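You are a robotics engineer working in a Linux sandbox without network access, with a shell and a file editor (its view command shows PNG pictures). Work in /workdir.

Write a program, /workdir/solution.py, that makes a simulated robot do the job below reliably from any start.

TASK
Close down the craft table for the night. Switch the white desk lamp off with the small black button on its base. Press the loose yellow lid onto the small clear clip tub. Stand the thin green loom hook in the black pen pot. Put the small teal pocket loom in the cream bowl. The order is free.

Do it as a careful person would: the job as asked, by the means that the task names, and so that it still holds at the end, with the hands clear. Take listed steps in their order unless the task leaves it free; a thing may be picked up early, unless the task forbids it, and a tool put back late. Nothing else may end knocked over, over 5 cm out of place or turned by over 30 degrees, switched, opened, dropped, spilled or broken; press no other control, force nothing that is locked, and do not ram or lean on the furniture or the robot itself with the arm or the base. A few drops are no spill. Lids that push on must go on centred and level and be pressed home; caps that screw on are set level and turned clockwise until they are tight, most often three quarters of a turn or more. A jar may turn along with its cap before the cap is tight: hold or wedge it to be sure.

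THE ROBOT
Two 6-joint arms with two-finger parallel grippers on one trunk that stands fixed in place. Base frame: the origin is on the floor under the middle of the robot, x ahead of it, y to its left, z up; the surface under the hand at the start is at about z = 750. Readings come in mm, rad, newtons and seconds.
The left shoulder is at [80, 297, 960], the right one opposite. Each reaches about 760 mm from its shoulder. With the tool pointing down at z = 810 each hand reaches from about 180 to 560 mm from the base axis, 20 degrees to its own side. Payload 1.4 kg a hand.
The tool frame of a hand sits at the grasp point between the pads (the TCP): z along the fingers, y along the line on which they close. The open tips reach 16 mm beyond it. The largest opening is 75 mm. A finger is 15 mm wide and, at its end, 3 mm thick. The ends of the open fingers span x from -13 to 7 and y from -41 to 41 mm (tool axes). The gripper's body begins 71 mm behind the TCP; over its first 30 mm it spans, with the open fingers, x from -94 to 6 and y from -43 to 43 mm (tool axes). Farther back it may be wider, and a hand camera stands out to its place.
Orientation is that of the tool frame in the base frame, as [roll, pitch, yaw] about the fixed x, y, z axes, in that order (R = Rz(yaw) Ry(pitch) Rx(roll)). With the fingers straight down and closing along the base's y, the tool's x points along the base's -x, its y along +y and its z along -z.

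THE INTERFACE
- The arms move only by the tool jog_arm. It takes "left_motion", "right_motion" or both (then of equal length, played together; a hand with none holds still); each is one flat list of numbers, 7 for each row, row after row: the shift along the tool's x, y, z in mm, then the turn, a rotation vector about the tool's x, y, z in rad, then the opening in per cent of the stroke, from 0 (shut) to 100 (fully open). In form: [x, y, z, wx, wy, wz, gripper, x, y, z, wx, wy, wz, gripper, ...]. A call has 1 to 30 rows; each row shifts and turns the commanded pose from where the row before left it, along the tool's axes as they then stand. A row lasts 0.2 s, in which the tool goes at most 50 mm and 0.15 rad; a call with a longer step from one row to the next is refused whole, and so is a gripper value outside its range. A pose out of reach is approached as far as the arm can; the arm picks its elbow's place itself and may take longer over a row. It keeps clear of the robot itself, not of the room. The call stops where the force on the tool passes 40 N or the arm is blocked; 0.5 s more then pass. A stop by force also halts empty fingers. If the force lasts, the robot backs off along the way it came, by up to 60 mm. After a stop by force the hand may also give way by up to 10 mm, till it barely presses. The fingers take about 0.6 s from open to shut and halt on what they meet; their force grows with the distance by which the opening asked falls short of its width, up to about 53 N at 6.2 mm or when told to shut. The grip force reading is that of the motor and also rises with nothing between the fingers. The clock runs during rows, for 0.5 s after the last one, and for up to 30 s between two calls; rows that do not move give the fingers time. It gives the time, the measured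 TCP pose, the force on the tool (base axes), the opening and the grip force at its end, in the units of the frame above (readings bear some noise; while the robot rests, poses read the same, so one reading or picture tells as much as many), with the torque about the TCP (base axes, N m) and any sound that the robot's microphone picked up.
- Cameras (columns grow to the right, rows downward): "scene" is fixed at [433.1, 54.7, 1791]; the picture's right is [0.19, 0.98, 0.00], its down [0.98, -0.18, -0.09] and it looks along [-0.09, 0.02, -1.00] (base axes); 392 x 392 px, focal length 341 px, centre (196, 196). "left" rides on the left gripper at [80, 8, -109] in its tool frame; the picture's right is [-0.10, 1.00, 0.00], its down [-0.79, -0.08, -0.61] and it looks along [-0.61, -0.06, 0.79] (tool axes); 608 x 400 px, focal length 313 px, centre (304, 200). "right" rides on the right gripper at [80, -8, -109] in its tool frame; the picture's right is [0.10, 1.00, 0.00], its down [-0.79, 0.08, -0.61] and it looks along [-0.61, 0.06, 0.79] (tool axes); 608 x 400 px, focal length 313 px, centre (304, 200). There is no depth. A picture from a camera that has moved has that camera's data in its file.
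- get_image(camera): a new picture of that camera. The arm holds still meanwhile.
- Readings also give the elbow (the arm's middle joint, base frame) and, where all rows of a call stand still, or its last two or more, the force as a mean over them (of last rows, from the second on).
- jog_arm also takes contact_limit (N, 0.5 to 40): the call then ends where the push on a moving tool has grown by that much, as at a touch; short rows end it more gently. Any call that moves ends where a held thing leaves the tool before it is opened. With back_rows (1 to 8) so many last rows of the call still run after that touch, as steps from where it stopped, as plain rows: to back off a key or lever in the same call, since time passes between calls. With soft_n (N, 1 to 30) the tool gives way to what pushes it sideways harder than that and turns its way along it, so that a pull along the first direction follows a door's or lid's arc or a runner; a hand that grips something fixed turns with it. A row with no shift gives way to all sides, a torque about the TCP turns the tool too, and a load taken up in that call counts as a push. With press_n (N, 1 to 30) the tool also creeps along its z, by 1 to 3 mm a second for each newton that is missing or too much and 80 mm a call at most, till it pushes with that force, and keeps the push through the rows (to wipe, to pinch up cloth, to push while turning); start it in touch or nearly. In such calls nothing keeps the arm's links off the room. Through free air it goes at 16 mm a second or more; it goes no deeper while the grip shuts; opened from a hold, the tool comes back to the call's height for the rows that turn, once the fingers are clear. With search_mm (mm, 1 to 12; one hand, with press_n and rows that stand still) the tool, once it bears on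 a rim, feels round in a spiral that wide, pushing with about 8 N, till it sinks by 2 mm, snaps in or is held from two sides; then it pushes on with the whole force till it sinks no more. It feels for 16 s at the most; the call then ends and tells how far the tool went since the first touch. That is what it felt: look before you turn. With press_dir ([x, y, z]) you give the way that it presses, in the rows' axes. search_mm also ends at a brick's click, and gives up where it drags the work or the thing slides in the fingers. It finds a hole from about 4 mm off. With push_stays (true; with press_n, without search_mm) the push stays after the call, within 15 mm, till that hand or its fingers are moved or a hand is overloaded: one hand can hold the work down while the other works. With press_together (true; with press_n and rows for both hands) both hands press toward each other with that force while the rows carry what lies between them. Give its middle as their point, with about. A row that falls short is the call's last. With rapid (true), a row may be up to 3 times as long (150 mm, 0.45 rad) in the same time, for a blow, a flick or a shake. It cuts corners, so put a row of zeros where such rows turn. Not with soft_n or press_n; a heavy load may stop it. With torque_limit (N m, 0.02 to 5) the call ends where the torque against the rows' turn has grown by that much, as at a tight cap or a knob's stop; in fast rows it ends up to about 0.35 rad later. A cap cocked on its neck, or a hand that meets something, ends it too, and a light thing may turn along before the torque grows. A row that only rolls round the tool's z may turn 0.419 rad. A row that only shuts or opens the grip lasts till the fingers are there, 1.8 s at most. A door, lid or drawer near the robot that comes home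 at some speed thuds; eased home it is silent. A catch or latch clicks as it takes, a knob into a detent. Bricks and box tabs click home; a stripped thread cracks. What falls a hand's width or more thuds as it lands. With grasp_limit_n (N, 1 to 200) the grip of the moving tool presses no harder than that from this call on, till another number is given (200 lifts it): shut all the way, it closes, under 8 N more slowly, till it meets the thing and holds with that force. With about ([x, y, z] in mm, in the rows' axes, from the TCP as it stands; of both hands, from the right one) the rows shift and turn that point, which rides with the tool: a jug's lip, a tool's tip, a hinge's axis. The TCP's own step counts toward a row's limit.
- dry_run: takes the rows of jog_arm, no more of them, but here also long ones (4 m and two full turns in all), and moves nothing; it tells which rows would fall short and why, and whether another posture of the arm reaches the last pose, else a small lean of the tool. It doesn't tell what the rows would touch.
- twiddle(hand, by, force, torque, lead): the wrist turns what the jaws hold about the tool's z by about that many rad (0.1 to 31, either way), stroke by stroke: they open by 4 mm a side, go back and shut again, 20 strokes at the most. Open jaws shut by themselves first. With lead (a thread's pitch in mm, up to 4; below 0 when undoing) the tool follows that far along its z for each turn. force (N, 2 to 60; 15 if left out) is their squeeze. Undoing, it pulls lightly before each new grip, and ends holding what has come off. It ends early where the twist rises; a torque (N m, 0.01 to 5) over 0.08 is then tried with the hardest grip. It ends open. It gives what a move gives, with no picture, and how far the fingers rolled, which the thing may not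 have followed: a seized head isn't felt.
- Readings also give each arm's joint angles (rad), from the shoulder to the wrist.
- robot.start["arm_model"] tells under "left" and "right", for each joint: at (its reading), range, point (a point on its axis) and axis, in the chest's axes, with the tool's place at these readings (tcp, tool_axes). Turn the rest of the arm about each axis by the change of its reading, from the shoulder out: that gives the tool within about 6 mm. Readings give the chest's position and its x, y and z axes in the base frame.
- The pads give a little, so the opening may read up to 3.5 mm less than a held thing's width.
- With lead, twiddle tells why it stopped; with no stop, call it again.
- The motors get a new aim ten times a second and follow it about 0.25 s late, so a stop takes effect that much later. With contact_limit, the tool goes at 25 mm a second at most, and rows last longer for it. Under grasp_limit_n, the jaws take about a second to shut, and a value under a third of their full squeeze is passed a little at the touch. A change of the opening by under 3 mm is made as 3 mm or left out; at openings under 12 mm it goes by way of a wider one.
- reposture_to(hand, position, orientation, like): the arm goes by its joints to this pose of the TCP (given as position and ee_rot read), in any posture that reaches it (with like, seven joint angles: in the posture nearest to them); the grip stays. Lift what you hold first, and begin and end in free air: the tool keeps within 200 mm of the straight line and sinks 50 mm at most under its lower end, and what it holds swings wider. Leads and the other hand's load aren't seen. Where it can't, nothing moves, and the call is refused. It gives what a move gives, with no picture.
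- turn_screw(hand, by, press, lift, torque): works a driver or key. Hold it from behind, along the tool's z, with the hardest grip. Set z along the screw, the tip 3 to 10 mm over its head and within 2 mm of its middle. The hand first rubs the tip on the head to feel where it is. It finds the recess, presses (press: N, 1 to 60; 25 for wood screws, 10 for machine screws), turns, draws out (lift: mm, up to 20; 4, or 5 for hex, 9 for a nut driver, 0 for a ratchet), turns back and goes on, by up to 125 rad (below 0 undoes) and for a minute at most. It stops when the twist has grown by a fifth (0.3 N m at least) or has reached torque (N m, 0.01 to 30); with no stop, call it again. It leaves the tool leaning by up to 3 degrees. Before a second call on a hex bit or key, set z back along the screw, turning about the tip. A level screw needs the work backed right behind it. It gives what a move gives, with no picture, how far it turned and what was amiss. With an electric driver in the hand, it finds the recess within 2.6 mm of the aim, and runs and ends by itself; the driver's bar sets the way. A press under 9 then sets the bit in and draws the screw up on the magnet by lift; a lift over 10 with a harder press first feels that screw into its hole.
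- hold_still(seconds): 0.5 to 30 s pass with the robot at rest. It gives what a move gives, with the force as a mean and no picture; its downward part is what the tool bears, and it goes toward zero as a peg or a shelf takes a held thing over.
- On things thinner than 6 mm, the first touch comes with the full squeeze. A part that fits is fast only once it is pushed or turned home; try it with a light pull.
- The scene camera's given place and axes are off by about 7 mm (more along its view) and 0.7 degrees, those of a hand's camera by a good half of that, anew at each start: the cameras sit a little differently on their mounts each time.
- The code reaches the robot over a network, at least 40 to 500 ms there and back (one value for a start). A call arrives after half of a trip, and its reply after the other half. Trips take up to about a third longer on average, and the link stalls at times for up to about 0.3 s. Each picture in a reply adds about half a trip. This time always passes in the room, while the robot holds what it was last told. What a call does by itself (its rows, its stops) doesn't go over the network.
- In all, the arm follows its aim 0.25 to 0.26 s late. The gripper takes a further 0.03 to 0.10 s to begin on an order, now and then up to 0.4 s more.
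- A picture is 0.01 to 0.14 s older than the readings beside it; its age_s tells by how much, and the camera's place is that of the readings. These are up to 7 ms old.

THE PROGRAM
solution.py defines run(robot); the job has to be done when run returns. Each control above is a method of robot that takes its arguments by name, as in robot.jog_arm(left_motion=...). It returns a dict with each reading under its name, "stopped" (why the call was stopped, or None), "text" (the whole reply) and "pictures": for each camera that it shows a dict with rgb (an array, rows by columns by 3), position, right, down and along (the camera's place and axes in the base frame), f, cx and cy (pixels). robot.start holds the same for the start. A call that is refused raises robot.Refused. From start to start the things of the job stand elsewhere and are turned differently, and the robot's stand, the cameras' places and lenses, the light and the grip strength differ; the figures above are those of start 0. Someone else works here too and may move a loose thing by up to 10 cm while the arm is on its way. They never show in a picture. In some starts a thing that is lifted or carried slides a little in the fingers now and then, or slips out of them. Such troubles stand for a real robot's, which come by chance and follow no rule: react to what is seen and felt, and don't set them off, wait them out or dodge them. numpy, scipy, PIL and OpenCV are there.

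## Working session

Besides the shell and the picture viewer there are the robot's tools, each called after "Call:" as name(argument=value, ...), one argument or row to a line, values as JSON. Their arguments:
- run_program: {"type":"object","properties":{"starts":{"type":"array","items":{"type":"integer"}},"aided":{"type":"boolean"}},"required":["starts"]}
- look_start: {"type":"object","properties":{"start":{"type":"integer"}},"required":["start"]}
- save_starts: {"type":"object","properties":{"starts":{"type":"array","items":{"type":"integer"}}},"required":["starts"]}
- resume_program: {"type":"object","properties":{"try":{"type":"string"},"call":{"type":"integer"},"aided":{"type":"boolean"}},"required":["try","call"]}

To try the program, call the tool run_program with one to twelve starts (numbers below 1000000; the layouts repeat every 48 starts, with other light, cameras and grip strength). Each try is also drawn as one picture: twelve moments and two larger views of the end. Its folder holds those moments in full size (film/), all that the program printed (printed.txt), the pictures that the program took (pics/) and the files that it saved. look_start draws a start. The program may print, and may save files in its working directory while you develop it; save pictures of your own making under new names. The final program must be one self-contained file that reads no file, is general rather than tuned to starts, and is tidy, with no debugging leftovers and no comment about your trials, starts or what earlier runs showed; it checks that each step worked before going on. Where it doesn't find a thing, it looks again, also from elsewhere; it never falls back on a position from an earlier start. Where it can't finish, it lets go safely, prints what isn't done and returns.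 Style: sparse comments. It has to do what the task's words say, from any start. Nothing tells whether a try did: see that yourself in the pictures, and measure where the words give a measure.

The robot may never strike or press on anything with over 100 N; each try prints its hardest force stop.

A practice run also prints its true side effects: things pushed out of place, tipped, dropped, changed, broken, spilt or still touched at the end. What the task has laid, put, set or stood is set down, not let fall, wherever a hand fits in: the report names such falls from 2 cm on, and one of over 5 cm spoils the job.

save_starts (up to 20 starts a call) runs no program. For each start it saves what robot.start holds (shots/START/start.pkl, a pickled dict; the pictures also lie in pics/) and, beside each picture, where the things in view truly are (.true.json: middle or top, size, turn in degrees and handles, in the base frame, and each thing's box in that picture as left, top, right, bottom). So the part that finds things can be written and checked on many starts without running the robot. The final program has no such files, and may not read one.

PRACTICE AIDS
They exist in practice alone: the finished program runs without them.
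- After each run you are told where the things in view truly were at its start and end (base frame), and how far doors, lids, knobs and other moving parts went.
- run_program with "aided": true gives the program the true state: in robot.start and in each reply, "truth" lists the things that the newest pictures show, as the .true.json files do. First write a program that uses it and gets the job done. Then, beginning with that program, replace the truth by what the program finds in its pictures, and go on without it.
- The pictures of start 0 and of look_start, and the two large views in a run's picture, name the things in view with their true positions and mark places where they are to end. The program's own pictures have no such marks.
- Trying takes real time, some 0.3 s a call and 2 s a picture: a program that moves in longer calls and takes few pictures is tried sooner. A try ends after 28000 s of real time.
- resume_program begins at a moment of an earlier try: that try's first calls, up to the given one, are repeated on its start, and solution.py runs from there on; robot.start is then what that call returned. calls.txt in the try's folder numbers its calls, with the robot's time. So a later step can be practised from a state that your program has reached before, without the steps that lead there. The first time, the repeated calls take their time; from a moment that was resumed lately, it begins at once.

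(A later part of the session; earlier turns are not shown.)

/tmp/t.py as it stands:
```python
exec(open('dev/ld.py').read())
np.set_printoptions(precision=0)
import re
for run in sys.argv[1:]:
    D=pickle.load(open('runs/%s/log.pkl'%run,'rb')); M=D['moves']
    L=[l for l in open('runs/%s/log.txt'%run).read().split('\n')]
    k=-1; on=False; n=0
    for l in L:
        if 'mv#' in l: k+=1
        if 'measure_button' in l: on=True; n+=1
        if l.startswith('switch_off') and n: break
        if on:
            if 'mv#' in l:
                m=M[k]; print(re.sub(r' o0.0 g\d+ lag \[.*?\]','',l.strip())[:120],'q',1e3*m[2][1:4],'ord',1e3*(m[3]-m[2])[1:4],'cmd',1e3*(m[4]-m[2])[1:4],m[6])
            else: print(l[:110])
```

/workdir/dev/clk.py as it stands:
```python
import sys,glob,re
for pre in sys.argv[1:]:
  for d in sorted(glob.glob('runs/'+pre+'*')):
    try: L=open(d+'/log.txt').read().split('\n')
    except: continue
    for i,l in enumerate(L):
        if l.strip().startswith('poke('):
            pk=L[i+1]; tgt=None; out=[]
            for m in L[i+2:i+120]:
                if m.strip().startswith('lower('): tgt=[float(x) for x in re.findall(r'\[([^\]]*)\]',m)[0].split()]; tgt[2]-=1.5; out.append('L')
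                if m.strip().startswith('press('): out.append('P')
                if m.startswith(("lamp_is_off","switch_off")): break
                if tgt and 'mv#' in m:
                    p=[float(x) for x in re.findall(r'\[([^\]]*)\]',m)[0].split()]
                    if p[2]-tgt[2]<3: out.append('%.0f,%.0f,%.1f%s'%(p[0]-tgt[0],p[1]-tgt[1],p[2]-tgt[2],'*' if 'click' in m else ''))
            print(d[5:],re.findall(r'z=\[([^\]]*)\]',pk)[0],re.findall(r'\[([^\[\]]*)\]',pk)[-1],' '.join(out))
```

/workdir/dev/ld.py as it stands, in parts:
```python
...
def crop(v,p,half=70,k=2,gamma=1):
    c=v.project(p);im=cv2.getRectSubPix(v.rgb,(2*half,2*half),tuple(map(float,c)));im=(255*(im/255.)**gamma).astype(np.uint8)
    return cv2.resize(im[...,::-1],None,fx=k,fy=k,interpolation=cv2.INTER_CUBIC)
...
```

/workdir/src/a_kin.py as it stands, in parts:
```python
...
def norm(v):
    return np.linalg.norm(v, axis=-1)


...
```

View /workdir/dev/m.png

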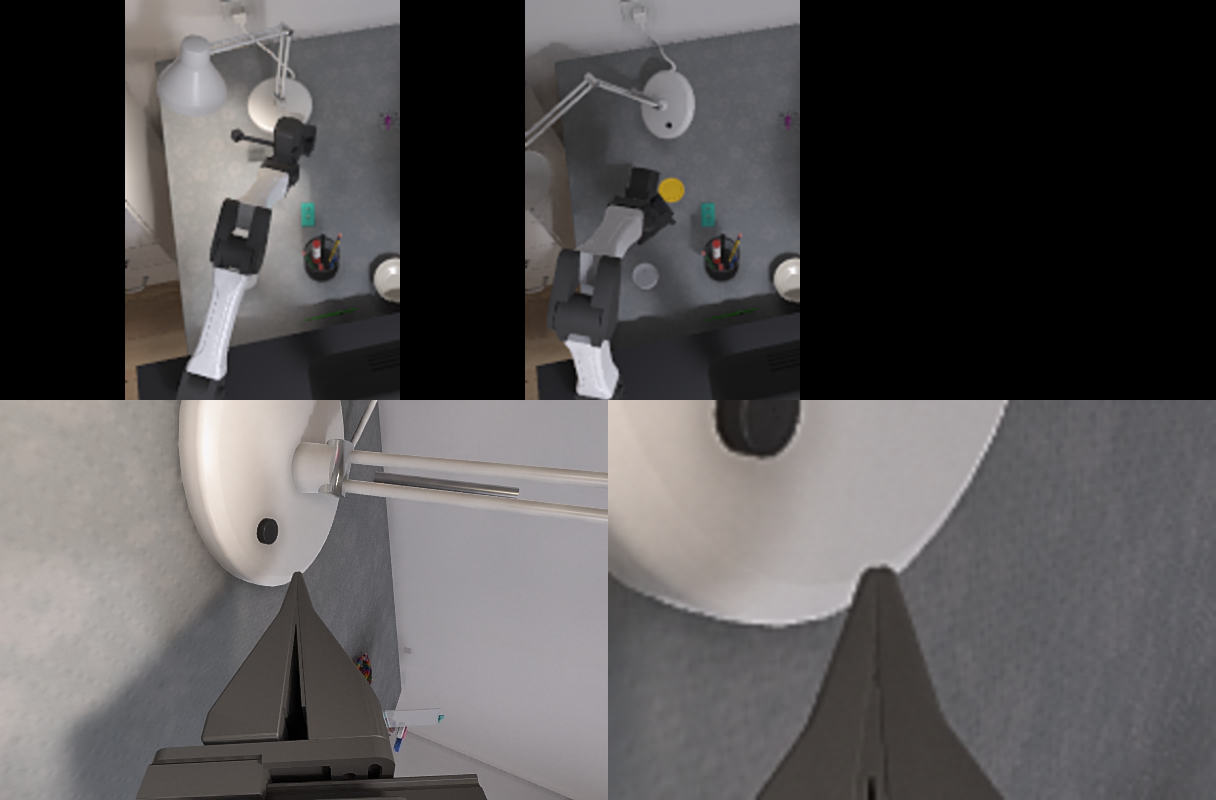

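```bash
cd /workdir; export OPENBLAS_NUM_THREADS=1; python /tmp/t.py 037_start99 | cut -c1-200 | head -30; python dev/clk.py 037 035 | cut -c1-330; cat src/e_plan.py | sed -n '/def poke/,/^    def /p'
```

```text
 measure_button(view, [727.58  32.77   0.08]) #40
  => [726.94  35.39   0.08] 0.0s
mv#41 l t116 [718.2  35.9 798.7] F [-7.5  2.8  3.1] q [1331.  907.  -98.] ord [ 17. -13.   8.] cmd [ 5. 11. -5.] 8
 lower(left, [717.27  39.26 786.92], None) #41
mv#42 l t118 [718.1  38.  798.1] F [ 1.3 -1.7  0.4] q [1328.  914.  -98.] ord [16.  4. 10.] cmd [ 5. 20. -2.] 2
mv#43 l t119 [716.3  40.5 793.4] F [ 7.4 -3.3 -0.3] q [1327.  925.  -97.] ord [21. -5. 10.] cmd [10. 11. -2.] 2
mv#44 l t120 [717.4  38.4 794.9] F [-8.4  4.4  3.3] q [1330.  924. -112.] ord [ 23. -20.   9.] cmd [12. -3. -4.] 2
mv#45 l t121 [717.2  39.5 793.6] F [-7.1  2.2  2.1] q [1331.  923. -108.] ord [ 25. -14.   6.] cmd [14.  3. -6.] 2
mv#46 l t123 [717.2  39.8 793.3] F [-4.3  1.4  2.5] q [1331.  924. -109.] ord [ 27. -18.   4.] cmd [16. -1. -8.] 2
mv#47 l t124 [717.5  39.5 790.2] F [-7.1  3.8  2.2] q [1341.  914. -107.] ord [ 20. -10.   2.] cmd [  9.   7. -10.] 2
mv#48 l t125 [717.2  39.2 789. ] F [-4.1  1.6  1.3] q [1342.  915. -107.] ord [ 22. -11.   2.] cmd [ 11.   6. -10.] 2
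mv#49 l t126 [717.1  38.4 788.9] F [-3.5  1.8  1.4] q [1343.  917. -114.] ord [ 25. -14.   9.] cmd [13.  3. -4.] 2
mv#50 l t128 [716.5  39.6 785.1] F [-7.7  3.1  4.5] q [1348.  915. -111.] ord [ 22. -12.   5.] cmd [11.  4. -7.] 2
  => -1.81 7.5s
 press(left, [-0.   -2.97 15.7 ], arr(14,), click, 768.00) #50
mv#51 l t129 [716.8  40.5 784.8] F [-0.1 -1.7  0.1] q [1349.  920. -118.] ord [19. -9.  7.] cmd [13.  2.  7.] 1
mv#52 l t130 [716.7  40.4 784.4] F [-4.9  1.7  2. ] q [1349.  919. -117.] ord [19. -8.  7.] cmd [13.  3.  8.] 1
mv#53 l t131 [716.7  40.3 784.5] F [-3.8  1.4  2.6] q [1349.  918. -117.] ord [20. -7.  9.] cmd [14.  4. 10.] 1
mv#54 l t132 [716.5  40.1 784.5] F [-1.7  0.7  2.4] q [1349.  920. -117.] ord [22. -7. 13.] cmd [16.  4. 13.] 1
mv#55 l t133 [716.2  40.4 784.1] F [-6.7  3.   2.6] q [1348.  924. -120.] ord [ 24. -10.  20.] cmd [19.  1. 20.] 1
mv#56 l t134 [716.1  40.  783.7] F [-7.5  3.3  4. ] q [1350.  917. -110.] ord [25. -2. 16.] cmd [19.  9. 16.] 1
mv#57 l t135 [716.   40.3 783.8] F [ 1.2 -0.8  2.2] q [1348.  921. -114.] ord [29. -4. 26.] cmd [23.  7. 26.] 1
mv#58 l t136 [715.9  39.9 783.2] F [-2.2  0.5  3.1] q [1350.  918. -111.] ord [31.  1. 32.] cmd [25. 13. 32.] 1
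mv#59 l t137 [716.   40.6 782.8] F [ 4.9 -2.3  1.5] >> None ['heard: click'] q [1349.  919. -110.] ord [36.  4. 44.] cmd [30. 15. 44.] 1
mv#60 l t139 [716.3  40.2 783.2] F [-5.4  2.4  4.8] q [1353.  907.  -97.] ord [ 11.   2. -21.] cmd [  6.  12. -20.] 1
  => True 12.3s
mv#61 l t141 [715.6  39.5 785.9] F [ 7.6 -3.6 -7.6] q [1343.  909.  -82.] ord [-45.  -9. -23.] cmd [-50.  -0. -21.] 6
mv#62 l t143 [712.9  39.5 789.3] F [ 6.  -1.8 -8.8] q [1318.  927.  -58.] ord [-31. -25. -31.] cmd [-67. -16. -46.] 6
mv#63 l t145 [710.6  40.5 792.4] F [  7.6  -1.9 -10.5] q [1301.  929.  -19.] ord [-38.  -8. -46.] cmd [-94.  -7. -91.] 6
mv#64 l t147 [684.2  50.3 905.9] F [ 5.5 -1.9  1. ] q [ 950. 1370. -342.] ord [57.  7. 77.] cmd [-15.  17. -25.] 8
037_start100  0.76  0.1  -0.64  0.   -2.94 15.7  L -6,-0,0.4 L -4,1,0.7 P -5,1,-1.2 -5,1,-1.0 -5,0,-1.0 -5,1,-1.0 -5,1,-1.5 -5,1,-1.7 -6,1,-1.9* -6,1,1.1
037_start101  0.79 -0.2  -0.57  7.5  0.  15.7 L 0,1,2.1 P -1,1,1.5 -1,2,0.1 -2,2,-0.9 -2,2,-1.4 -2,2,-0.9 -1,1,-1.4 -1,3,-2.8* -0,1,-0.9
037_start102  0.73 -0.24 -0.64  0.   -2.94 15.7  L -0,1,1.8 P -3,0,-0.9 -3,1,-1.0 -3,1,-2.4 -3,2,-1.7 -3,2,-2.9 -3,2,-2.8 -3,1,-3.4* -2,1,-2.2
037_start104  0.88  0.23 -0.42 -0.    2.97 15.7  L -0,0,2.7 -0,0,2.1 P -1,-0,-2.6* -1,0,-1.0
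037_start105  0.68 -0.19 -0.71  7.5  0.  15.7 L -4,1,0.5 L -4,1,1.0 P -6,2,-1.1 -6,2,-1.0 -6,3,-1.1 -7,2,-1.4 -7,3,-2.1 -7,4,-2.3* -5,1,0.1
037_start106  0.74 -0.19 -0.64  7.5  0.  15.7 L -2,0,1.5 P -2,1,0.8 -2,0,0.3* -1,0,-2.0*
037_start106  0.74 -0.19 -0.64  7.5  0.  15.7 L -2,0,1.6 P -2,1,-2.6* -3,1,-1.5
037_start107  0.74 -0.2  -0.64  0.   -2.94 15.7  L -0,-0,1.5 P -1,-1,1.4 -1,-1,-0.7 -1,0,-1.0 -2,-1,-2.1 -2,-0,-1.6 -1,-1,-1.6 -1,-0,-2.5 -2,-1,-3.6* -0,-0,-0.7
037_start108  0.73 -0.24 -0.64  0.   -2.94 15.7  L -2,1,-1.3 P -2,1,-1.5 -2,1,-1.5 -2,1,-1.3 -2,2,-2.3 -2,1,-2.6* -1,1,-1.1
037_start109  0.73 -0.24 -0.64  0.   -2.94 15.7  L -3,2,0.7 P -4,2,-1.2 -4,2,-1.4 -4,2,-1.8 -4,2,-1.5 -4,2,-1.9 -5,2,-2.2 -5,2,-2.1 -5,3,-2.7* -4,2,-1.3
037_start127  0.86  0.1  -0.5  -0.   -2.97 15.7  L -1,1,2.4 -0,-1,1.9 P -0,-2,1.8 -1,-2,0.5 -1,-2,-1.6 -1,-2,-1.9 -1,-2,-1.9 -1,-2,-1.9 -1,-2,-1.8 -2,-2,-3.0 -2,-2,-4.1* 1,-2,-1.0
037_start97  0.74 -0.2  -0.64  0.   -2.94 15.7  L -1,1,1.7 P -1,-0,1.1 -1,1,0.2 -1,1,-0.1 -1,1,-1.4 -1,1,-0.9 -1,1,-1.1 -1,0,-1.4 -1,1,-2.7* -0,0,-0.6
037_start99  0.8  -0.32 -0.5  -0.   -2.97 15.7  L -1,0,-0.3 P -0,1,-0.6 -1,1,-1.0 -1,1,-0.9 -1,1,-0.9 -1,1,-1.3 -1,1,-1.7 -1,1,-1.6 -1,1,-2.2 -1,1,-2.6* -1,1,-2.2 -2,0,0.5
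035_start103  0.82 -0.05 -0.57  7.5  0.  15.7 L -0,-2,2.5 0,1,2.0 P -1,2,-1.1 -1,2,-1.0 0,2,-0.9 0,2,-1.4 -0,2,-1.4 -0,2,-1.9 -0,2,-2.4* 2,2,-0.4
035_start129  0.82  0.04 -0.57  7.5  0.  15.7 L -2,1,-0.1 P -2,1,-1.0 -2,0,-0.5 -2,0,-0.4 -2,-0,-1.1 -2,1,-1.4 -3,1,-1.8* -1,1,0.1
035_start174  0.74 -0.21 -0.64  0.   -2.94 15.7  L -1,-0,2.2 0,0,1.5 P -0,1,-0.6 -1,-0,-0.0 -1,-1,-0.3 -1,-0,-0.4 -1,0,-0.6 -1,0,-0.6 -1,1,-2.2* 0,-0,0.2
035_start219  0.9  -0.14 -0.42 -0.    2.97 15.7  L -1,-0,1.9 P -1,-0,-1.0 -1,0,-1.0 -1,-0,-1.4 -1,-0,-1.3 -1,0,-1.5 -1,-0,-2.1 -1,-0,-2.1 -2,0,-2.1 -2,1,-3.3* -0,-0,1.0
035_start355  0.93  0.11 -0.34  0.   -2.98 15.7  L -2,1,2.3 -0,-1,0.3 P -0,-2,-1.7 -1,-1,-1.4 -1,-1,-1.9 -1,-1,-1.7 -2,0,-2.8* -1,-1,-1.2
035_start64  0.68 -0.2  -0.71  7.5  0.  15.7 L -1,-1,-0.3 P -2,-0,-1.8 -1,-0,-1.5 -1,-0,-1.8 -1,-0,-1.6 -1,0,-2.8 -1,-0,-2.9 -1,-0,-2.5 -1,-0,-2.8* -0,0,-1.4
035_start79  0.86  0.09 -0.5  -0.   -2.97 15.7  L -1,-1,0.3 P -2,-1,-1.1 -2,-1,-1.2 -2,-1,-1.2 -2,-1,-1.2 -2,-2,-1.4 -2,-1,-2.3* -1,-1,-1.1
035_start83  0.81  0.1  -0.57  7.5  0.  15.7 L -3,1,1.4 P -3,1,1.6 -3,1,1.2 -4,1,-0.9 -4,1,-0.9 -7,1,-5.5 -7,1,-5.6 -8,1,-7.4 -5,1,-4.9 L -1,-1,-0.4 P -2,-1,-2.8 -2,-1,-2.0 -2,-0,-2.9* -1,-1,-2.1
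    def poke(self, spot, without):
        """Arm, tool pose and touching point of the shut fingers for a push down on a spot."""
        found = []
        for arm in self.room.arms.values():
            yaw, tilt, roll = DEG * grid(range(-30, 31, 15), range(0, 76, 5), (0, -45, 45, -90, 90, -110, 110))
            outward = bearing(spot - shoulder(arm.hand))
            rot = aim(outward + yaw, tilt, roll)
            lowest = np.exp(-rot[:, 2] @ SHUT_TIP.T)
            point = lowest @ SHUT_TIP / lowest.sum(axis=1, keepdims=True)
            p = spot - apply(rot, point)
            way_in = np.array([0 * p - 3.5 * heading(outward), 12 * UP - 55 * rot[..., 2]])
            cost = 0.5 * tilt ** 2 + np.abs(yaw) + 0.2 * np.abs(roll) + 0.3 * np.abs(np.sin(2 * roll))
            cost = self.rate(arm, p, rot, cost, way_in, without, 0)
            found.append((cost.min(), arm, p[cost.argmin()], rot[cost.argmin()], point[cost.argmin()]))
        cost, *best = min(found, key=lambda entry: entry[0])
        if cost == np.inf:
            raise Trouble("the spot to press is out of reach")
        return bestTraceback (most recent call last):
  File "/tmp/t.py", line 14, in <module>
    m=M[k]; print(re.sub(r' o0.0 g\d+ lag \[.*?\]','',l.strip())[:120],'q',1e3*m[2][1:4],'ord',1e3*(m[3]-m[2])[1:4],'cmd',1e3*(m[4]-m[2])[1:4],m[6])
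            ~~~~~^^^^^^^^^^^^^^^^^^^^^^^^^^^^^^^^^^^^^^^^^^^^^^^^^^^^^^^^^^^^^^^^^^^^^^^^^^^^^^^^^^^^^^^^^^^^^^^^^^^^^^^^^^^^^^^^^^^^^^^^^^^^^^^^^^^
BrokenPipeError: [Errno 32] Broken pipe
```

```bash
cd /workdir; cat src/a_kin.py; cat dev/wrap.py
```

```text
"""Close down the craft table: lid on the tub, loom in the bowl, hook in the pot, lamp off.

Lengths are in mm, angles in rad. The arms are calibrated on the spot from the grain of the
table top, so that things and hands are known in one frame.
"""
import copy
import itertools

import cv2
import numpy as np
from scipy.optimize import least_squares
from scipy.spatial.distance import cdist
from scipy.spatial.transform import Rotation

TABLE = 750.0
HANDS = ("left", "right")
SIDE = {"left": 1, "right": -1}
OTHER = {"left": "right", "right": "left"}
UP = np.array([0.0, 0.0, 1.0])
DEG = np.pi / 180


class Trouble(Exception):
    """A step did not work out."""


# ---------------------------------------------------------------- kinematics

JOINTS = [0, 1, 3, 4, 5, 6]
# The elbow is straight at 0.24, and can't be steered well near that.
LOW = np.array([-2.583, -1.536, 0.36, -1.536, 0.035, -2.059])
HIGH = np.array([3.019, 2.059, 3.054, 1.536, 3.107, 2.059])
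FLANGE = np.array([[0.0, 0, 1], [0, 1, 0], [-1, 0, 0]])
WRIST_TO_TCP = np.array([44.0, 0, 166.4])
STROKE = 75.0


def turn(axis, angle):
    """Rotation matrices about x, y or z (0, 1, 2), for any array of angles."""
    i, j = (axis + 1) % 3, (axis + 2) % 3
    m = np.zeros(np.shape(angle) + (3, 3))
    m[..., axis, axis] = 1
    m[..., i, i] = m[..., j, j] = np.cos(angle)
    m[..., j, i] = np.sin(angle)
    m[..., i, j] = -m[..., j, i]
    return m


def exp_rot(v):
    return Rotation.from_rotvec(v).as_matrix()


def log_rot(m):
    return Rotation.from_matrix(m).as_rotvec()


def apply(m, v):
    return np.einsum("...ij,...j->...i", m, v)


def unit(v):
    return v / np.linalg.norm(v, axis=-1, keepdims=True)


def norm(v):
    return np.linalg.norm(v, axis=-1)


def heading(angle):
    return np.array([np.cos(angle), np.sin(angle), 0.0])


def bearing(v):
    return np.arctan2(v[1], v[0])


def wrap(angle):
    return (angle + np.pi) % (2 * np.pi) - np.pi


def at_height(p, z):
    return np.array([p[0], p[1], z])


def shoulder(hand):
    return np.array([60.0, 300.0 * SIDE[hand], 960.0])


def aim(yaw, tilt=0.0, roll=0.0):
    """Tool axes with the fingers down, swung by tilt towards yaw, then rolled."""
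    return turn(2, yaw) @ turn(1, -tilt) @ np.diag([-1.0, 1, -1]) @ turn(2, roll)


def links(hand, q):
    """Origins and axes of upper arm, forearm, wrist and tool."""
    s = SIDE[hand]
    base = turn(2, -s * q[..., 0])
    p1, r1 = shoulder(hand) + 20 * base[..., 0], base @ turn(1, q[..., 1])
    p2, r2 = p1 + 264 * r1[..., 2], r1 @ turn(1, q[..., 2] - np.pi / 2)
    p3, r3 = p2 + r2 @ [245.0, 0, 60], r2 @ turn(1, q[..., 3])
    r4 = r3 @ turn(2, s * (q[..., 4] - np.pi / 2)) @ turn(0, -s * q[..., 5]) @ FLANGE
    return (p1, r1), (p2, r2), (p3, r3), (p3 + 74 * r3[..., 0] + r4 @ WRIST_TO_TCP, r4)


def forward(hand, q):
    return links(hand, q)[-1]


def inverse(hand, p, rot):
    """Elbow-up joint angles for a tool pose; NaN where it is too far."""
    s = SIDE[hand]
    w = p - rot @ WRIST_TO_TCP - shoulder(hand)
    swing = np.arctan2(w[..., 1], w[..., 0])
    m = turn(2, -swing) @ rot @ FLANGE.T
    pitch = np.arctan2(-m[..., 2, 0], m[..., 0, 0])
    x = np.hypot(w[..., 0], w[..., 1]) - 20 - 74 * np.cos(pitch)
    z = w[..., 2] + 74 * np.sin(pitch)
    upper, fore = 264.0, np.hypot(245, 60)
    cosine = (x * x + z * z - upper ** 2 - fore ** 2) / (2 * upper * fore)
    bend = np.arccos(np.where(np.abs(cosine) <= 1, cosine, np.nan))
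    q2 = np.arctan2(x, z) - np.arctan2(fore * np.sin(bend), upper + fore * np.cos(bend))
    q3 = bend + np.arctan2(60, 245)
    q5 = s * np.arcsin(np.clip(m[..., 1, 0], -1, 1)) + np.pi / 2
    q6 = s * np.arctan2(m[..., 1, 2], m[..., 1, 1])
    return np.stack([-s * swing, q2, q3, pitch - q2 - q3 + np.pi / 2, q5, q6], axis=-1)


def burden(q):
    """Rough measures of the weight that shoulder, elbow and wrist bear."""
    fore = q[..., 1] + q[..., 2] - np.pi / 2
    wrist = np.cos(fore + q[..., 3]) * (0.55 + 0.45 * np.sin(q[..., 4]))
    elbow = 0.3 * wrist + np.cos(fore - 0.24)
    return np.stack([0.4 * elbow + 0.7 * np.sin(q[..., 1]), elbow, wrist], axis=-1)


def in_range(q, margin=0.04):
    return np.all((q > LOW + margin) & (q < HIGH - margin), axis=-1)


def jacobian(hand, q):
    """Shift and turn of the tool for each joint, 6 x 6."""
    p, rot = forward(hand, q)
    moved, turned = forward(hand, q + 1e-5 * np.eye(6))
    return np.hstack([moved - p, log_rot(turned @ rot.T)]).T / 1e-5



# ---- development wrapper
import pickle, time, traceback, functools
np.set_printoptions(precision=1, suppress=True, linewidth=220)
LOGF = open("log.txt", "w"); DEPTH = [0]; JOB = []; EXTRA = []; MOVES = []; NCALL = [0]
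def log(*a): print(" " * DEPTH[0] + " ".join(str(x) for x in a), file=LOGF, flush=True)
def brief(x):
    if isinstance(x, Arm): return x.hand
    if isinstance(x, Hold): return "Hold(%s %s tilt %.0f)" % (x.kind, x.p, np.degrees(np.arccos(-x.rot[2, 2])))
    if isinstance(x, View): return "view"
    if isinstance(x, np.ndarray):
        if x.shape == (3, 3): return "R(z=%s)" % np.array2string(x[:, 2], precision=2)
        return np.array2string(x, precision=2) if x.size <= 8 else "arr%s" % (x.shape,)
    if isinstance(x, (list, tuple)): return "[" + ", ".join(brief(y) for y in x[:5]) + "]"
    if isinstance(x, float): return "%.2f" % x
    return "fn" if callable(x) else str(x)
def traced(f):
    @functools.wraps(f)
    def g(*a, **k):
        log("%s(%s) #%d" % (f.__name__, ", ".join(brief(x) for x in a if not isinstance(x, (Lookout, Planner))), NCALL[0])); DEPTH[0] += 1; t = time.time()
        try: r = f(*a, **k)
        except Trouble as e: log("TROUBLE", e); raise
        finally: DEPTH[0] -= 1
        if a and "fit" in getattr(a[0], "__dict__", {}): log(" FIT", brief(a[0].__dict__.pop("fit")))
        if r is not None: log(" =>", brief(r), "%.1fs" % (time.time() - t))
        return r
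    return g
for cls in Lookout, Job:
    for n, f in list(vars(cls).items()):
        if callable(f) and not n.startswith("_") and n not in ("stance", "park", "go", "picture", "masked", "check_grip", "reach", "rise", "note", "free_spots", "attempt", "glow", "home_pose"): setattr(cls, n, traced(f))
for n in "lower", "press", "settle", "set_grip": setattr(Arm, n, traced(getattr(Arm, n)))
for n in "fetch", "poke": setattr(Planner, n, traced(getattr(Planner, n)))
measure = traced(measure); measure_button = traced(measure_button); hints = traced(hints)
_picture = Lookout.picture
def picture(self, arm, reply=None):
    v = _picture(self, arm, reply); v.tool = arm.pose(); v.load = arm.load; v.opening = arm.opening; v.call = NCALL[0]; EXTRA.append(v)
    tr = getattr(self.robot, "last", {}).get("truth")
    if tr: v.truth = tr
    log("pic", len(EXTRA) - 1, arm.hand, "ties", v.ties, "slack", np.degrees(v.slack) * 10); return v
Lookout.picture = picture
_send = Arm.send
def send(self, orders, **o):
    q0 = self.q; ok = _send(self, orders, **o); r = self.reply
    MOVES.append((self.hand, q0, self.q, self.order, inverse(self.hand, *CMD[self.hand]), self.drag, len(orders), len(self.load), self.pose()[0][2]))
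    extra = [l for l in r["text"].split("\n") if l and not l.startswith(("left_", "right_", "time_s", "chest")) and "joints allow" not in l and "stops so far" not in l]
    log("mv#%d %s t%.0f" % (NCALL[0], self.hand[0], r["time_s"]), self.pose()[0], "F", np.array(r[self.hand + "_force"]), "o%.1f g%.0f" % (self.opening, r[self.hand + "_grip_force"]), "lag", np.round(np.nan_to_num(1e3 * (inverse(self.hand, *CMD[self.hand]) - self.q))).astype(int), *([">>", r["stopped"], extra] if extra or r["stopped"] else []))
    return ok
Arm.send = send
_init = Job.__init__
def init(self, robot): _init(self, robot); JOB.append(self)
Job.__init__ = init
CMD = {}
def posed(r, h): return np.array(r[h + "_position"]), Rotation.from_euler("xyz", r[h + "_ee_rot"]).as_matrix()
class Counted:
    def __init__(self, robot): CMD.update({h: posed(robot.start, h) for h in HANDS}); self.robot, self.start = robot, robot.start; self.Refused = robot.Refused
    last = {}
    def __getattr__(self, n):
        f = getattr(self.robot, n)
        def g(*a, **k):
            NCALL[0] += 1; r = self.last = f(*a, **k)
            for h in HANDS:
                if h + "_motion" in k:
                    p, R = CMD[h]
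                    for row in np.reshape(k[h + "_motion"], (-1, 7)): p, R = p + R @ row[:3], R @ exp_rot(row[3:6])
                    CMD[h] = (p, R) if not (r["stopped"] or "out of reach" in r["text"]) else posed(r, h)
            return r
        return g
_run = run
def run(robot):
    try: _run(Counted(robot))
    except Exception: log(traceback.format_exc()); print(traceback.format_exc()[-700:])
    finally:
        j = JOB[0]
        pickle.dump(dict(moves=MOVES, start=robot.start, ties=j.survey.ties, views=[v.__dict__ for v in EXTRA], where=j.where, models={h: m.__dict__ for h, m in j.survey.models.items()}), open("log.pkl", "wb"))
_see = Job.see_hold
def see_hold(self, arm, hold, view):
    r = _see(self, arm, hold, view); tr = {t["name"]: np.array(t.get("centre", [0, 0, 0])) for t in getattr(view, "truth", [])}
    if hold.kind == "lid" and "lid" in tr and "clip tub" in tr:
        here, axes = arm.pose(); out = unit(at_height(here - shoulder(arm.hand), 0)); B = np.array([out, np.cross(UP, out), UP])
        lid = here + axes @ (-hold.p @ hold.rot) + [0, 0, 4.75]; tub = at_height(self.where["tub"], 765)
        t3 = measure(self.masked([view], "tub"), "tub", self.where["tub"])
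        log("CENT z%.0f" % here[2], "err", B @ (tr["lid"] - tr["clip tub"] - lid + tub), "lid", B @ (tr["lid"] - lid), "tub", B @ (tr["clip tub"] - tub), "now", t3 is not None and B[:2, :2] @ (t3[:2] - tub[:2]))
    return r
Job.see_hold = see_hold
```

```bash
cd /workdir; sed -n 50,88p runs/037_start99/calls.txt | cut -c1-150; cat build.sh
```

```text
50 127.8 s jog_arm
51 128.8 s jog_arm
52 129.9 s jog_arm
53 130.9 s jog_arm
54 131.9 s jog_arm
55 133.1 s jog_arm
56 134.2 s jog_arm
57 135.2 s jog_arm
58 136.3 s jog_arm
59 137.4 s jog_arm
60 138.7 s jog_arm
61 140.7 s jog_arm
62 142.8 s jog_arm
63 144.8 s jog_arm
64 147.3 s jog_arm
65 152.7 s jog_arm
66 156.5 s jog_arm
67 156.9 s get_image
68 159.1 s jog_arm
69 160.9 s jog_arm
70 162.5 s jog_arm
71 162.9 s get_image
72 166.9 s jog_arm
73 167.3 s get_image
74 172.2 s jog_arm
75 173.9 s jog_arm
76 174.3 s get_image
77 177.5 s jog_arm
78 179.2 s jog_arm
79 180.4 s jog_arm
80 181.8 s jog_arm
81 183.4 s jog_arm
82 185.1 s jog_arm
83 187.2 s jog_arm
84 189.9 s jog_arm
85 190.3 s get_image
86 193.6 s jog_arm
87 193.9 s get_image
88 197.1 s jog_arm
#!/bin/sh
# build.sh [dev]: concatenate the parts into solution.py
cd /workdir
cat src/a_*.py src/b_*.py src/c_*.py src/d_*.py src/e_*.py src/f_*.py > solution.py
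[ "$1" = dev ] && cat dev/wrap.py >> solution.py
[ -n "$2" ] && cat "$2" >> solution.py
python -m py_compile solution.py && rm -rf __pycache__
```

```bash
cd /workdir; cat > solution.py <<'E'
import numpy as np
def show(tag, r):
    t = [(x['name'], np.round(x.get('centre', x.get('top', [0])), 1).tolist()) for x in r.get('truth', []) if 'switch' in x['name'] or 'lamp' in x['name']]
    print(tag, *[(k[5:], r[k]) for k in ('left_position', 'left_force', 'left_ft_torque', 'left_opening', 'left_grip_force') if k in r], t, r.get('stopped'))
def run(robot):
    show('start', robot.start)
    show('pic', robot.get_image(camera='left'))
    show('pic', robot.get_image(camera='scene'))
    show('still', robot.hold_still(seconds=1.0))
    for g in (8, 16, 30):
        show('open%d' % g, robot.jog_arm(left_motion=[0, 0, 0, 0, 0, 0, g] * 3))
        show('pic', robot.get_image(camera='left'))
    show('pic', robot.get_image(camera='scene'))
E
```

```text
(no output)
```

Call:
resume_program(
  try="037_start99",
  call=63,
  aided=true,
)

```text
start 99: the program ran to its end; ended at 155 s after 10 calls; force stops 0; side effects: desk lamp switch is still touched; picture: runs/038_start99/film.png
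truly, at the start (base frame, mm): desk lamp switch middle [720.0, 33.0, 772.0], slid to -0.0 (shut 0.0, open 2.0); clip tub middle [330.0, 194.0, 765.0], turned 122.0 degrees; spare loom hook middle [206.0, 19.0, 753.0], turned 91.0 degrees; pen pot top [326.0, 14.0, 754.0], turned -135.0 degrees; pocket loom middle [458.0, 22.0, 761.0], turned -9.0 degrees; sorting bowl top [249.0, -147.0, 757.0], turned -148.0 degrees; pencil middle [335.0, -17.0, 839.0], turned 106.0 degrees; pen middle [305.0, -5.0, 825.0], turned 47.0 degrees; pen middle [298.0, 20.0, 825.0], turned -15.0 degrees; pencil middle [317.0, 45.0, 839.0], turned -73.0 degrees; pen middle [353.0, 6.0, 825.0], turned 161.0 degrees; marker pen middle [339.0, 24.0, 821.0], turned -28.0 degrees; pen pot middle [326.0, 14.0, 799.0], turned -135.0 degrees; sorting bowl middle [249.0, -147.0, 769.0], turned -148.0 degrees; lid middle [540.0, 100.0, 755.0], turned -90.0 degrees
truly, at the end (base frame, mm): desk lamp switch middle [711.0, 37.0, 777.0], slid to -0.0 (shut 0.0, open 2.0); clip tub middle [330.0, 194.0, 765.0], turned 122.0 degrees; spare loom hook middle [206.0, 19.0, 753.0], turned 91.0 degrees; pocket loom middle [458.0, 22.0, 761.0], turned -9.0 degrees; sorting bowl top [249.0, -147.0, 757.0], turned -148.0 degrees; desk lamp middle [691.0, 139.0, 974.0], turned -145.0 degrees; lid middle [540.0, 100.0, 755.0], turned -90.0 degrees; desk lamp cord middle [911.0, 39.0, 805.0]; desk lamp plug middle [988.0, 100.0, 880.0], turned -90.0 degrees; sorting bowl middle [249.0, -147.0, 769.0], turned -148.0 degrees; pen middle [353.0, 6.0, 825.0], turned 161.0 degrees; marker pen middle [339.0, 24.0, 821.0], turned -28.0 degrees; peg loom middle [660.0, -333.0, 761.0], turned 81.0 degrees; pencil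 middle [335.0, -17.0, 839.0], turned 106.0 degrees; flame loom bracelet middle [727.0, -334.0, 756.0]; pen pot middle [326.0, 14.0, 799.0], turned -135.0 degrees
truly, parts that move: desk lamp switch slides from 0 (shut) to 2 (open) mm: -0 at the start, -0 to 1.3 on the way, -0 at the end
esk lamp switch', [713.0, 36.0, 777.0]), ('desk lamp', [697.0, 137.0, 975.0]), ('desk lamp cord', [912.0, 39.0, 803.0]), ('desk lamp plug', [988.0, 100.0, 880.0])] None
pic [('desk lamp switch', [713.0, 36.0, 777.0]), ('desk lamp', [697.0, 137.0, 975.0]), ('desk lamp cord', [912.0, 39.0, 803.0]), ('desk lamp plug', [988.0, 100.0, 880.0])] None
pic [('desk lamp switch', [713.0, 36.0, 777.0]), ('desk lamp', [697.0, 137.0, 975.0]), ('desk lamp cord', [912.0, 39.0, 803.0]), ('desk lamp plug', [988.0, 100.0, 880.0])] None
still ('position', [708.2, 40.7, 784.4]) ('force', [7.4, -1.9, -11.3]) ('ft_torque', [-0.26, 0.05, -0.21]) ('opening', 0.0) ('grip_force', 45.8) [('desk lamp switch', [713.0, 36.0, 777.0]), ('desk lamp', [697.0, 137.0, 975.0]), ('desk lamp cord', [912.0, 39.0, 803.0]), ('desk lamp plug', [988.0, 100.0, 880.0])] None
open8 ('position', [708.6, 40.7, 788.1]) ('force', [11.3, -3.8, -11.5]) ('ft_torque', [-0.25, 0.1, -0.15]) ('opening', 6.5) ('grip_force', 2.3) [('desk lamp switch', [711.0, 37.0, 777.0]), ('desk lamp', [695.0, 139.0, 975.0]), ('desk lamp cord', [911.0, 39.0, 804.0]), ('desk lamp plug', [988.0, 100.0, 880.0])] None
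pic [('desk lamp switch', [711.0, 37.0, 777.0]), ('desk lamp', [695.0, 139.0, 975.0]), ('desk lamp cord', [911.0, 39.0, 804.0]), ('desk lamp plug', [988.0, 100.0, 880.0])] None
open16 ('position', [709.8, 39.7, 790.7]) ('force', [8.6, -5.2, -9.9]) ('ft_torque', [0.07, -0.1, 0.11]) ('opening', 12.6) ('grip_force', 2.3) [('desk lamp switch', [711.0, 37.0, 777.0]), ('desk lamp', [694.0, 139.0, 975.0]), ('desk lamp cord', [911.0, 39.0, 804.0]), ('desk lamp plug', [988.0, 100.0, 880.0])] None
pic [('desk lamp switch', [711.0, 37.0, 777.0]), ('desk lamp', [694.0, 139.0, 975.0]), ('desk lamp cord', [911.0, 39.0, 804.0]), ('desk lamp plug', [988.0, 100.0, 880.0])] None
open30 ('position', [711.8, 39.3, 794.3]) ('force', [9.0, -5.1, -10.4]) ('ft_torque', [0.02, -0.08, 0.03]) ('opening', 23.1) ('grip_force', 1.6) [('desk lamp switch', [711.0, 37.0, 777.0]), ('desk lamp', [692.0, 139.0, 974.0]), ('desk lamp cord', [911.0, 39.0, 805.0]), ('desk lamp plug', [988.0, 100.0, 880.0])] None
pic [('desk lamp switch', [711.0, 37.0, 777.0]), ('desk lamp', [692.0, 139.0, 974.0]), ('desk lamp cord', [911.0, 39.0, 805.0]), ('desk lamp plug', [988.0, 100.0, 880.0])] None
pic [('desk lamp switch', [711.0, 37.0, 777.0]), ('desk lamp', [691.0, 139.0, 974.0]), ('desk lamp cord', [911.0, 39.0, 805.0]), ('desk lamp plug', [988.0, 100.0, 880.0])] None
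```

```bash
cd /workdir; ls runs/038_start99/pics | grep png | tail -8; head -c 600 runs/038_start99/printed.txt; python - <<'E'
from PIL import Image
import glob
f=sorted(glob.glob('runs/038_start99/pics/*left.png'))[-4:]
W=Image.new('RGB',(1200,800))
for i,n in enumerate(f):
    W.paste(Image.open(n).crop((230,130,380,230)).resize((600,400),Image.BICUBIC),(600*(i%2),400*(i//2)))
W.save('dev/m.png')
E
```

```text
082_left.png
083_scene.png
086_left.png
088_left.png
091_left.png
092_scene.png
start ('position', [708.3, 40.7, 784.2]) ('force', [7.2, -1.3, -10.3]) ('ft_torque', [-0.21, 0.12, -0.24]) ('opening', 0.0) ('grip_force', 45.7) [('desk lamp switch', [713.0, 36.0, 777.0]), ('desk lamp', [697.0, 137.0, 975.0]), ('desk lamp cord', [912.0, 39.0, 803.0]), ('desk lamp plug', [988.0, 100.0, 880.0])] None
pic [('desk lamp switch', [713.0, 36.0, 777.0]), ('desk lamp', [697.0, 137.0, 975.0]), ('desk lamp cord', [912.0, 39.0, 803.0]), ('desk lamp plug', [988.0, 100.0, 880.0])] None
pic [('desk lamp switch', [713.0, 36.0, 777.0]), ('desk lamp', [697.0, 137.0, 975.0]), ('desk lamp cord',
```

View /workdir/dev/m.png

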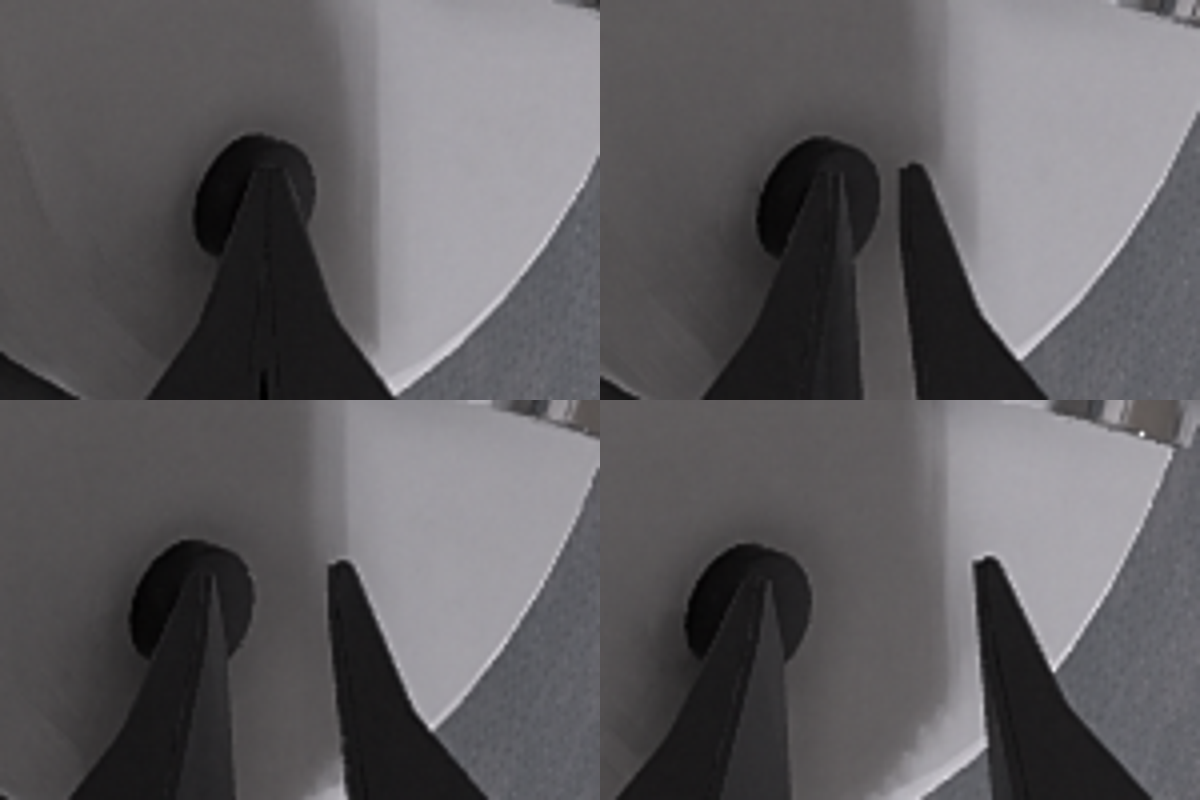

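```bash
cd /workdir; cat > dev/unstick.py <<'E'
import numpy as np
from scipy.spatial.transform import Rotation
def show(tag, r):
    t = [np.round(x.get('centre', x.get('top', [0])), 0).tolist() for x in r.get('truth', []) if x['name'] in ('desk lamp switch', 'desk lamp')]
    print(tag, r['left_position'], r['left_force'], *t, r.get('stopped') or '', [l for l in r['text'].split('\n') if l.startswith('heard')] or '')
def run(robot):
    r = robot.start; show('start', r); robot.get_image(camera='scene')
    R = Rotation.from_euler('xyz', r['left_ee_rot']).as_matrix()
    up = R.T @ [0, 0, 1]; out = R[:, 2] * [1, 1, 0]; out = R.T @ out / np.linalg.norm(out); side = np.cross(up, out); z = np.array([0, 0, 1.]); o = 0 * z
    for tag, shift, twist in eval(PLAN):
        show(tag, robot.jog_arm(left_motion=[*map(float, shift / 3), *map(float, twist / 3), 0] * 3))
    robot.get_image(camera='scene'); show('end', robot.hold_still(seconds=2.0))
E
mk() { (echo "PLAN = \"$1\""; cat dev/unstick.py) > solution.py; }; mk "[('down', -24*up, o)] + [('back', -4*z, o)]*4 + [('up', 14*up, o)]*2"
```

```text
(no output)
```

Call:
resume_program(
  try="037_start99",
  call=61,
  aided=true,
)

```text
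start 99: the program ran to its end; ended at 155 s after 10 calls; force stops 0; side effects: desk lamp was pushed out of place; desk lamp switch is still touched; picture: runs/039_start99/film.png
truly, at the start (base frame, mm): desk lamp switch middle [720.0, 33.0, 772.0], slid to -0.0 (shut 0.0, open 2.0); clip tub middle [330.0, 194.0, 765.0], turned 122.0 degrees; spare loom hook middle [206.0, 19.0, 753.0], turned 91.0 degrees; pen pot top [326.0, 14.0, 754.0], turned -135.0 degrees; pocket loom middle [458.0, 22.0, 761.0], turned -9.0 degrees; sorting bowl top [249.0, -147.0, 757.0], turned -148.0 degrees; pencil middle [335.0, -17.0, 839.0], turned 106.0 degrees; pen middle [305.0, -5.0, 825.0], turned 47.0 degrees; pen middle [298.0, 20.0, 825.0], turned -15.0 degrees; pencil middle [317.0, 45.0, 839.0], turned -73.0 degrees; pen middle [353.0, 6.0, 825.0], turned 161.0 degrees; marker pen middle [339.0, 24.0, 821.0], turned -28.0 degrees; pen pot middle [326.0, 14.0, 799.0], turned -135.0 degrees; sorting bowl middle [249.0, -147.0, 769.0], turned -148.0 degrees; lid middle [540.0, 100.0, 755.0], turned -90.0 degrees
truly, at the end (base frame, mm): desk lamp switch middle [708.0, 42.0, 786.0], slid to -0.0 (shut 0.0, open 2.0); clip tub middle [330.0, 194.0, 765.0], turned 122.0 degrees; spare loom hook middle [206.0, 19.0, 753.0], turned 91.0 degrees; pocket loom middle [458.0, 22.0, 761.0], turned -9.0 degrees; sorting bowl top [249.0, -147.0, 757.0], turned -148.0 degrees; desk lamp middle [691.0, 170.0, 968.0], turned -147.0 degrees; lid middle [540.0, 100.0, 755.0], turned -90.0 degrees; desk lamp cord middle [909.0, 40.0, 812.0]; desk lamp plug middle [988.0, 100.0, 880.0], turned -90.0 degrees; sorting bowl middle [249.0, -147.0, 769.0], turned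 -148.0 degrees; pen middle [353.0, 6.0, 825.0], turned 161.0 degrees; marker pen middle [339.0, 24.0, 821.0], turned -28.0 degrees; pencil middle [335.0, -17.0, 839.0], turned 106.0 degrees; pen pot middle [326.0, 14.0, 799.0], turned -135.0 degrees; pencil middle [317.0, 45.0, 839.0], turned -73.0 degrees; peg loom middle [660.0, -333.0, 761.0], turned 81.0 degrees
truly, parts that move: desk lamp switch slides from 0 (shut) to 2 (open) mm: -0 at the start, -0 to 1.3 on the way, -0 at the end
start [713.5, 39.7, 777.5] [7.5, -3.0, -6.7] [719.0, 34.0, 772.0] [714.0, 120.0, 978.0]  
down [714.0, 39.1, 775.6] [-11.7, 6.1, 3.9] [719.0, 34.0, 772.0] [714.0, 119.0, 978.0]  
back [714.0, 39.4, 776.8] [7.3, -3.1, -3.0] [719.0, 34.0, 772.0] [714.0, 119.0, 978.0]  
back [714.2, 40.5, 776.6] [12.4, -5.8, -5.6] [719.0, 34.0, 772.0] [714.0, 119.0, 978.0]  
back [712.1, 39.9, 777.2] [14.6, -7.0, -8.2] [718.0, 34.0, 773.0] [711.0, 122.0, 978.0]  
back [710.1, 40.0, 778.4] [14.0, -5.8, -7.1] [716.0, 35.0, 774.0] [706.0, 127.0, 977.0]  
up [705.7, 41.4, 781.4] [14.1, -4.3, -9.4] [712.0, 37.0, 776.0] [695.0, 137.0, 975.0]  
up [702.6, 46.4, 792.2] [6.2, -3.0, -4.6] [709.0, 42.0, 786.0] [691.0, 171.0, 968.0]  
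end [701.5, 47.0, 791.6] [6.9, -2.6, -6.3] [708.0, 42.0, 786.0] [691.0, 170.0, 968.0]
```

```bash
cd /workdir; mk() { (echo "PLAN = \"$1\""; cat dev/unstick.py) > solution.py; }; mk "[('down', -24*up, o)] + [('roll', o, 0.2*z)]*3 + [('up', 14*up, o)]*2"
```

```text
(no output)
```

Call:
resume_program(
  try="037_start99",
  call=61,
  aided=true,
)

```text
start 99: the program ran to its end; ended at 154 s after 9 calls; force stops 0; side effects: desk lamp switch is still touched; picture: runs/040_start99/film.png
truly, at the start (base frame, mm): desk lamp switch middle [720.0, 33.0, 772.0], slid to -0.0 (shut 0.0, open 2.0); clip tub middle [330.0, 194.0, 765.0], turned 122.0 degrees; spare loom hook middle [206.0, 19.0, 753.0], turned 91.0 degrees; pen pot top [326.0, 14.0, 754.0], turned -135.0 degrees; pocket loom middle [458.0, 22.0, 761.0], turned -9.0 degrees; sorting bowl top [249.0, -147.0, 757.0], turned -148.0 degrees; pencil middle [335.0, -17.0, 839.0], turned 106.0 degrees; pen middle [305.0, -5.0, 825.0], turned 47.0 degrees; pen middle [298.0, 20.0, 825.0], turned -15.0 degrees; pencil middle [317.0, 45.0, 839.0], turned -73.0 degrees; pen middle [353.0, 6.0, 825.0], turned 161.0 degrees; marker pen middle [339.0, 24.0, 821.0], turned -28.0 degrees; pen pot middle [326.0, 14.0, 799.0], turned -135.0 degrees; sorting bowl middle [249.0, -147.0, 769.0], turned -148.0 degrees; lid middle [540.0, 100.0, 755.0], turned -90.0 degrees
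truly, at the end (base frame, mm): desk lamp switch middle [717.0, 35.0, 773.0], slid to -0.0 (shut 0.0, open 2.0); clip tub middle [330.0, 194.0, 765.0], turned 122.0 degrees; spare loom hook middle [206.0, 19.0, 753.0], turned 91.0 degrees; pocket loom middle [458.0, 22.0, 761.0], turned -9.0 degrees; sorting bowl top [249.0, -147.0, 757.0], turned -148.0 degrees; desk lamp middle [711.0, 125.0, 977.0], turned -145.0 degrees; desk lamp cord middle [914.0, 39.0, 797.0]; desk lamp plug middle [988.0, 100.0, 880.0], turned -90.0 degrees; sorting bowl middle [249.0, -147.0, 769.0], turned -148.0 degrees; pen middle [353.0, 6.0, 825.0], turned 161.0 degrees; marker pen middle [339.0, 24.0, 821.0], turned -28.0 degrees; peg loom middle [660.0, -333.0, 761.0], turned 81.0 degrees; flame loom bracelet middle [727.0, -334.0, 756.0]; pencil middle [335.0, -17.0, 839.0], turned 106.0 degrees; pen pot middle [326.0, 14.0, 799.0], turned -135.0 degrees; loom hook middle [538.0, -492.0, 753.0], turned 48.0 degrees
truly, parts that move: desk lamp switch slides from 0 (shut) to 2 (open) mm: -0 at the start, -0 to 0.8 on the way, -0 at the end
start [713.5, 39.7, 777.5] [7.5, -3.0, -6.7] [719.0, 34.0, 772.0] [714.0, 120.0, 978.0]  
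down [714.0, 39.1, 775.6] [-11.7, 6.1, 3.9] [719.0, 34.0, 772.0] [714.0, 119.0, 978.0]  
roll [715.1, 39.4, 776.5] [-7.5, 3.0, 3.0] [719.0, 34.0, 772.0] [714.0, 119.0, 978.0]  
roll [715.4, 38.4, 776.7] [-8.6, 2.5, 3.6] [719.0, 34.0, 771.0] [714.0, 119.0, 978.0]  
roll [716.0, 37.6, 777.1] [-9.0, 2.4, 1.2] [719.0, 34.0, 771.0] [714.0, 119.0, 978.0]  ['heard: click']
up [715.4, 37.2, 778.6] [7.5, -4.7, -4.9] [719.0, 34.0, 772.0] [714.0, 119.0, 978.0]  
up [712.2, 35.5, 781.3] [13.3, -5.7, -10.0] [717.0, 35.0, 774.0] [711.0, 126.0, 977.0]  
end [712.1, 35.5, 780.6] [10.9, -3.7, -8.2] [717.0, 35.0, 773.0] [711.0, 125.0, 977.0]
```

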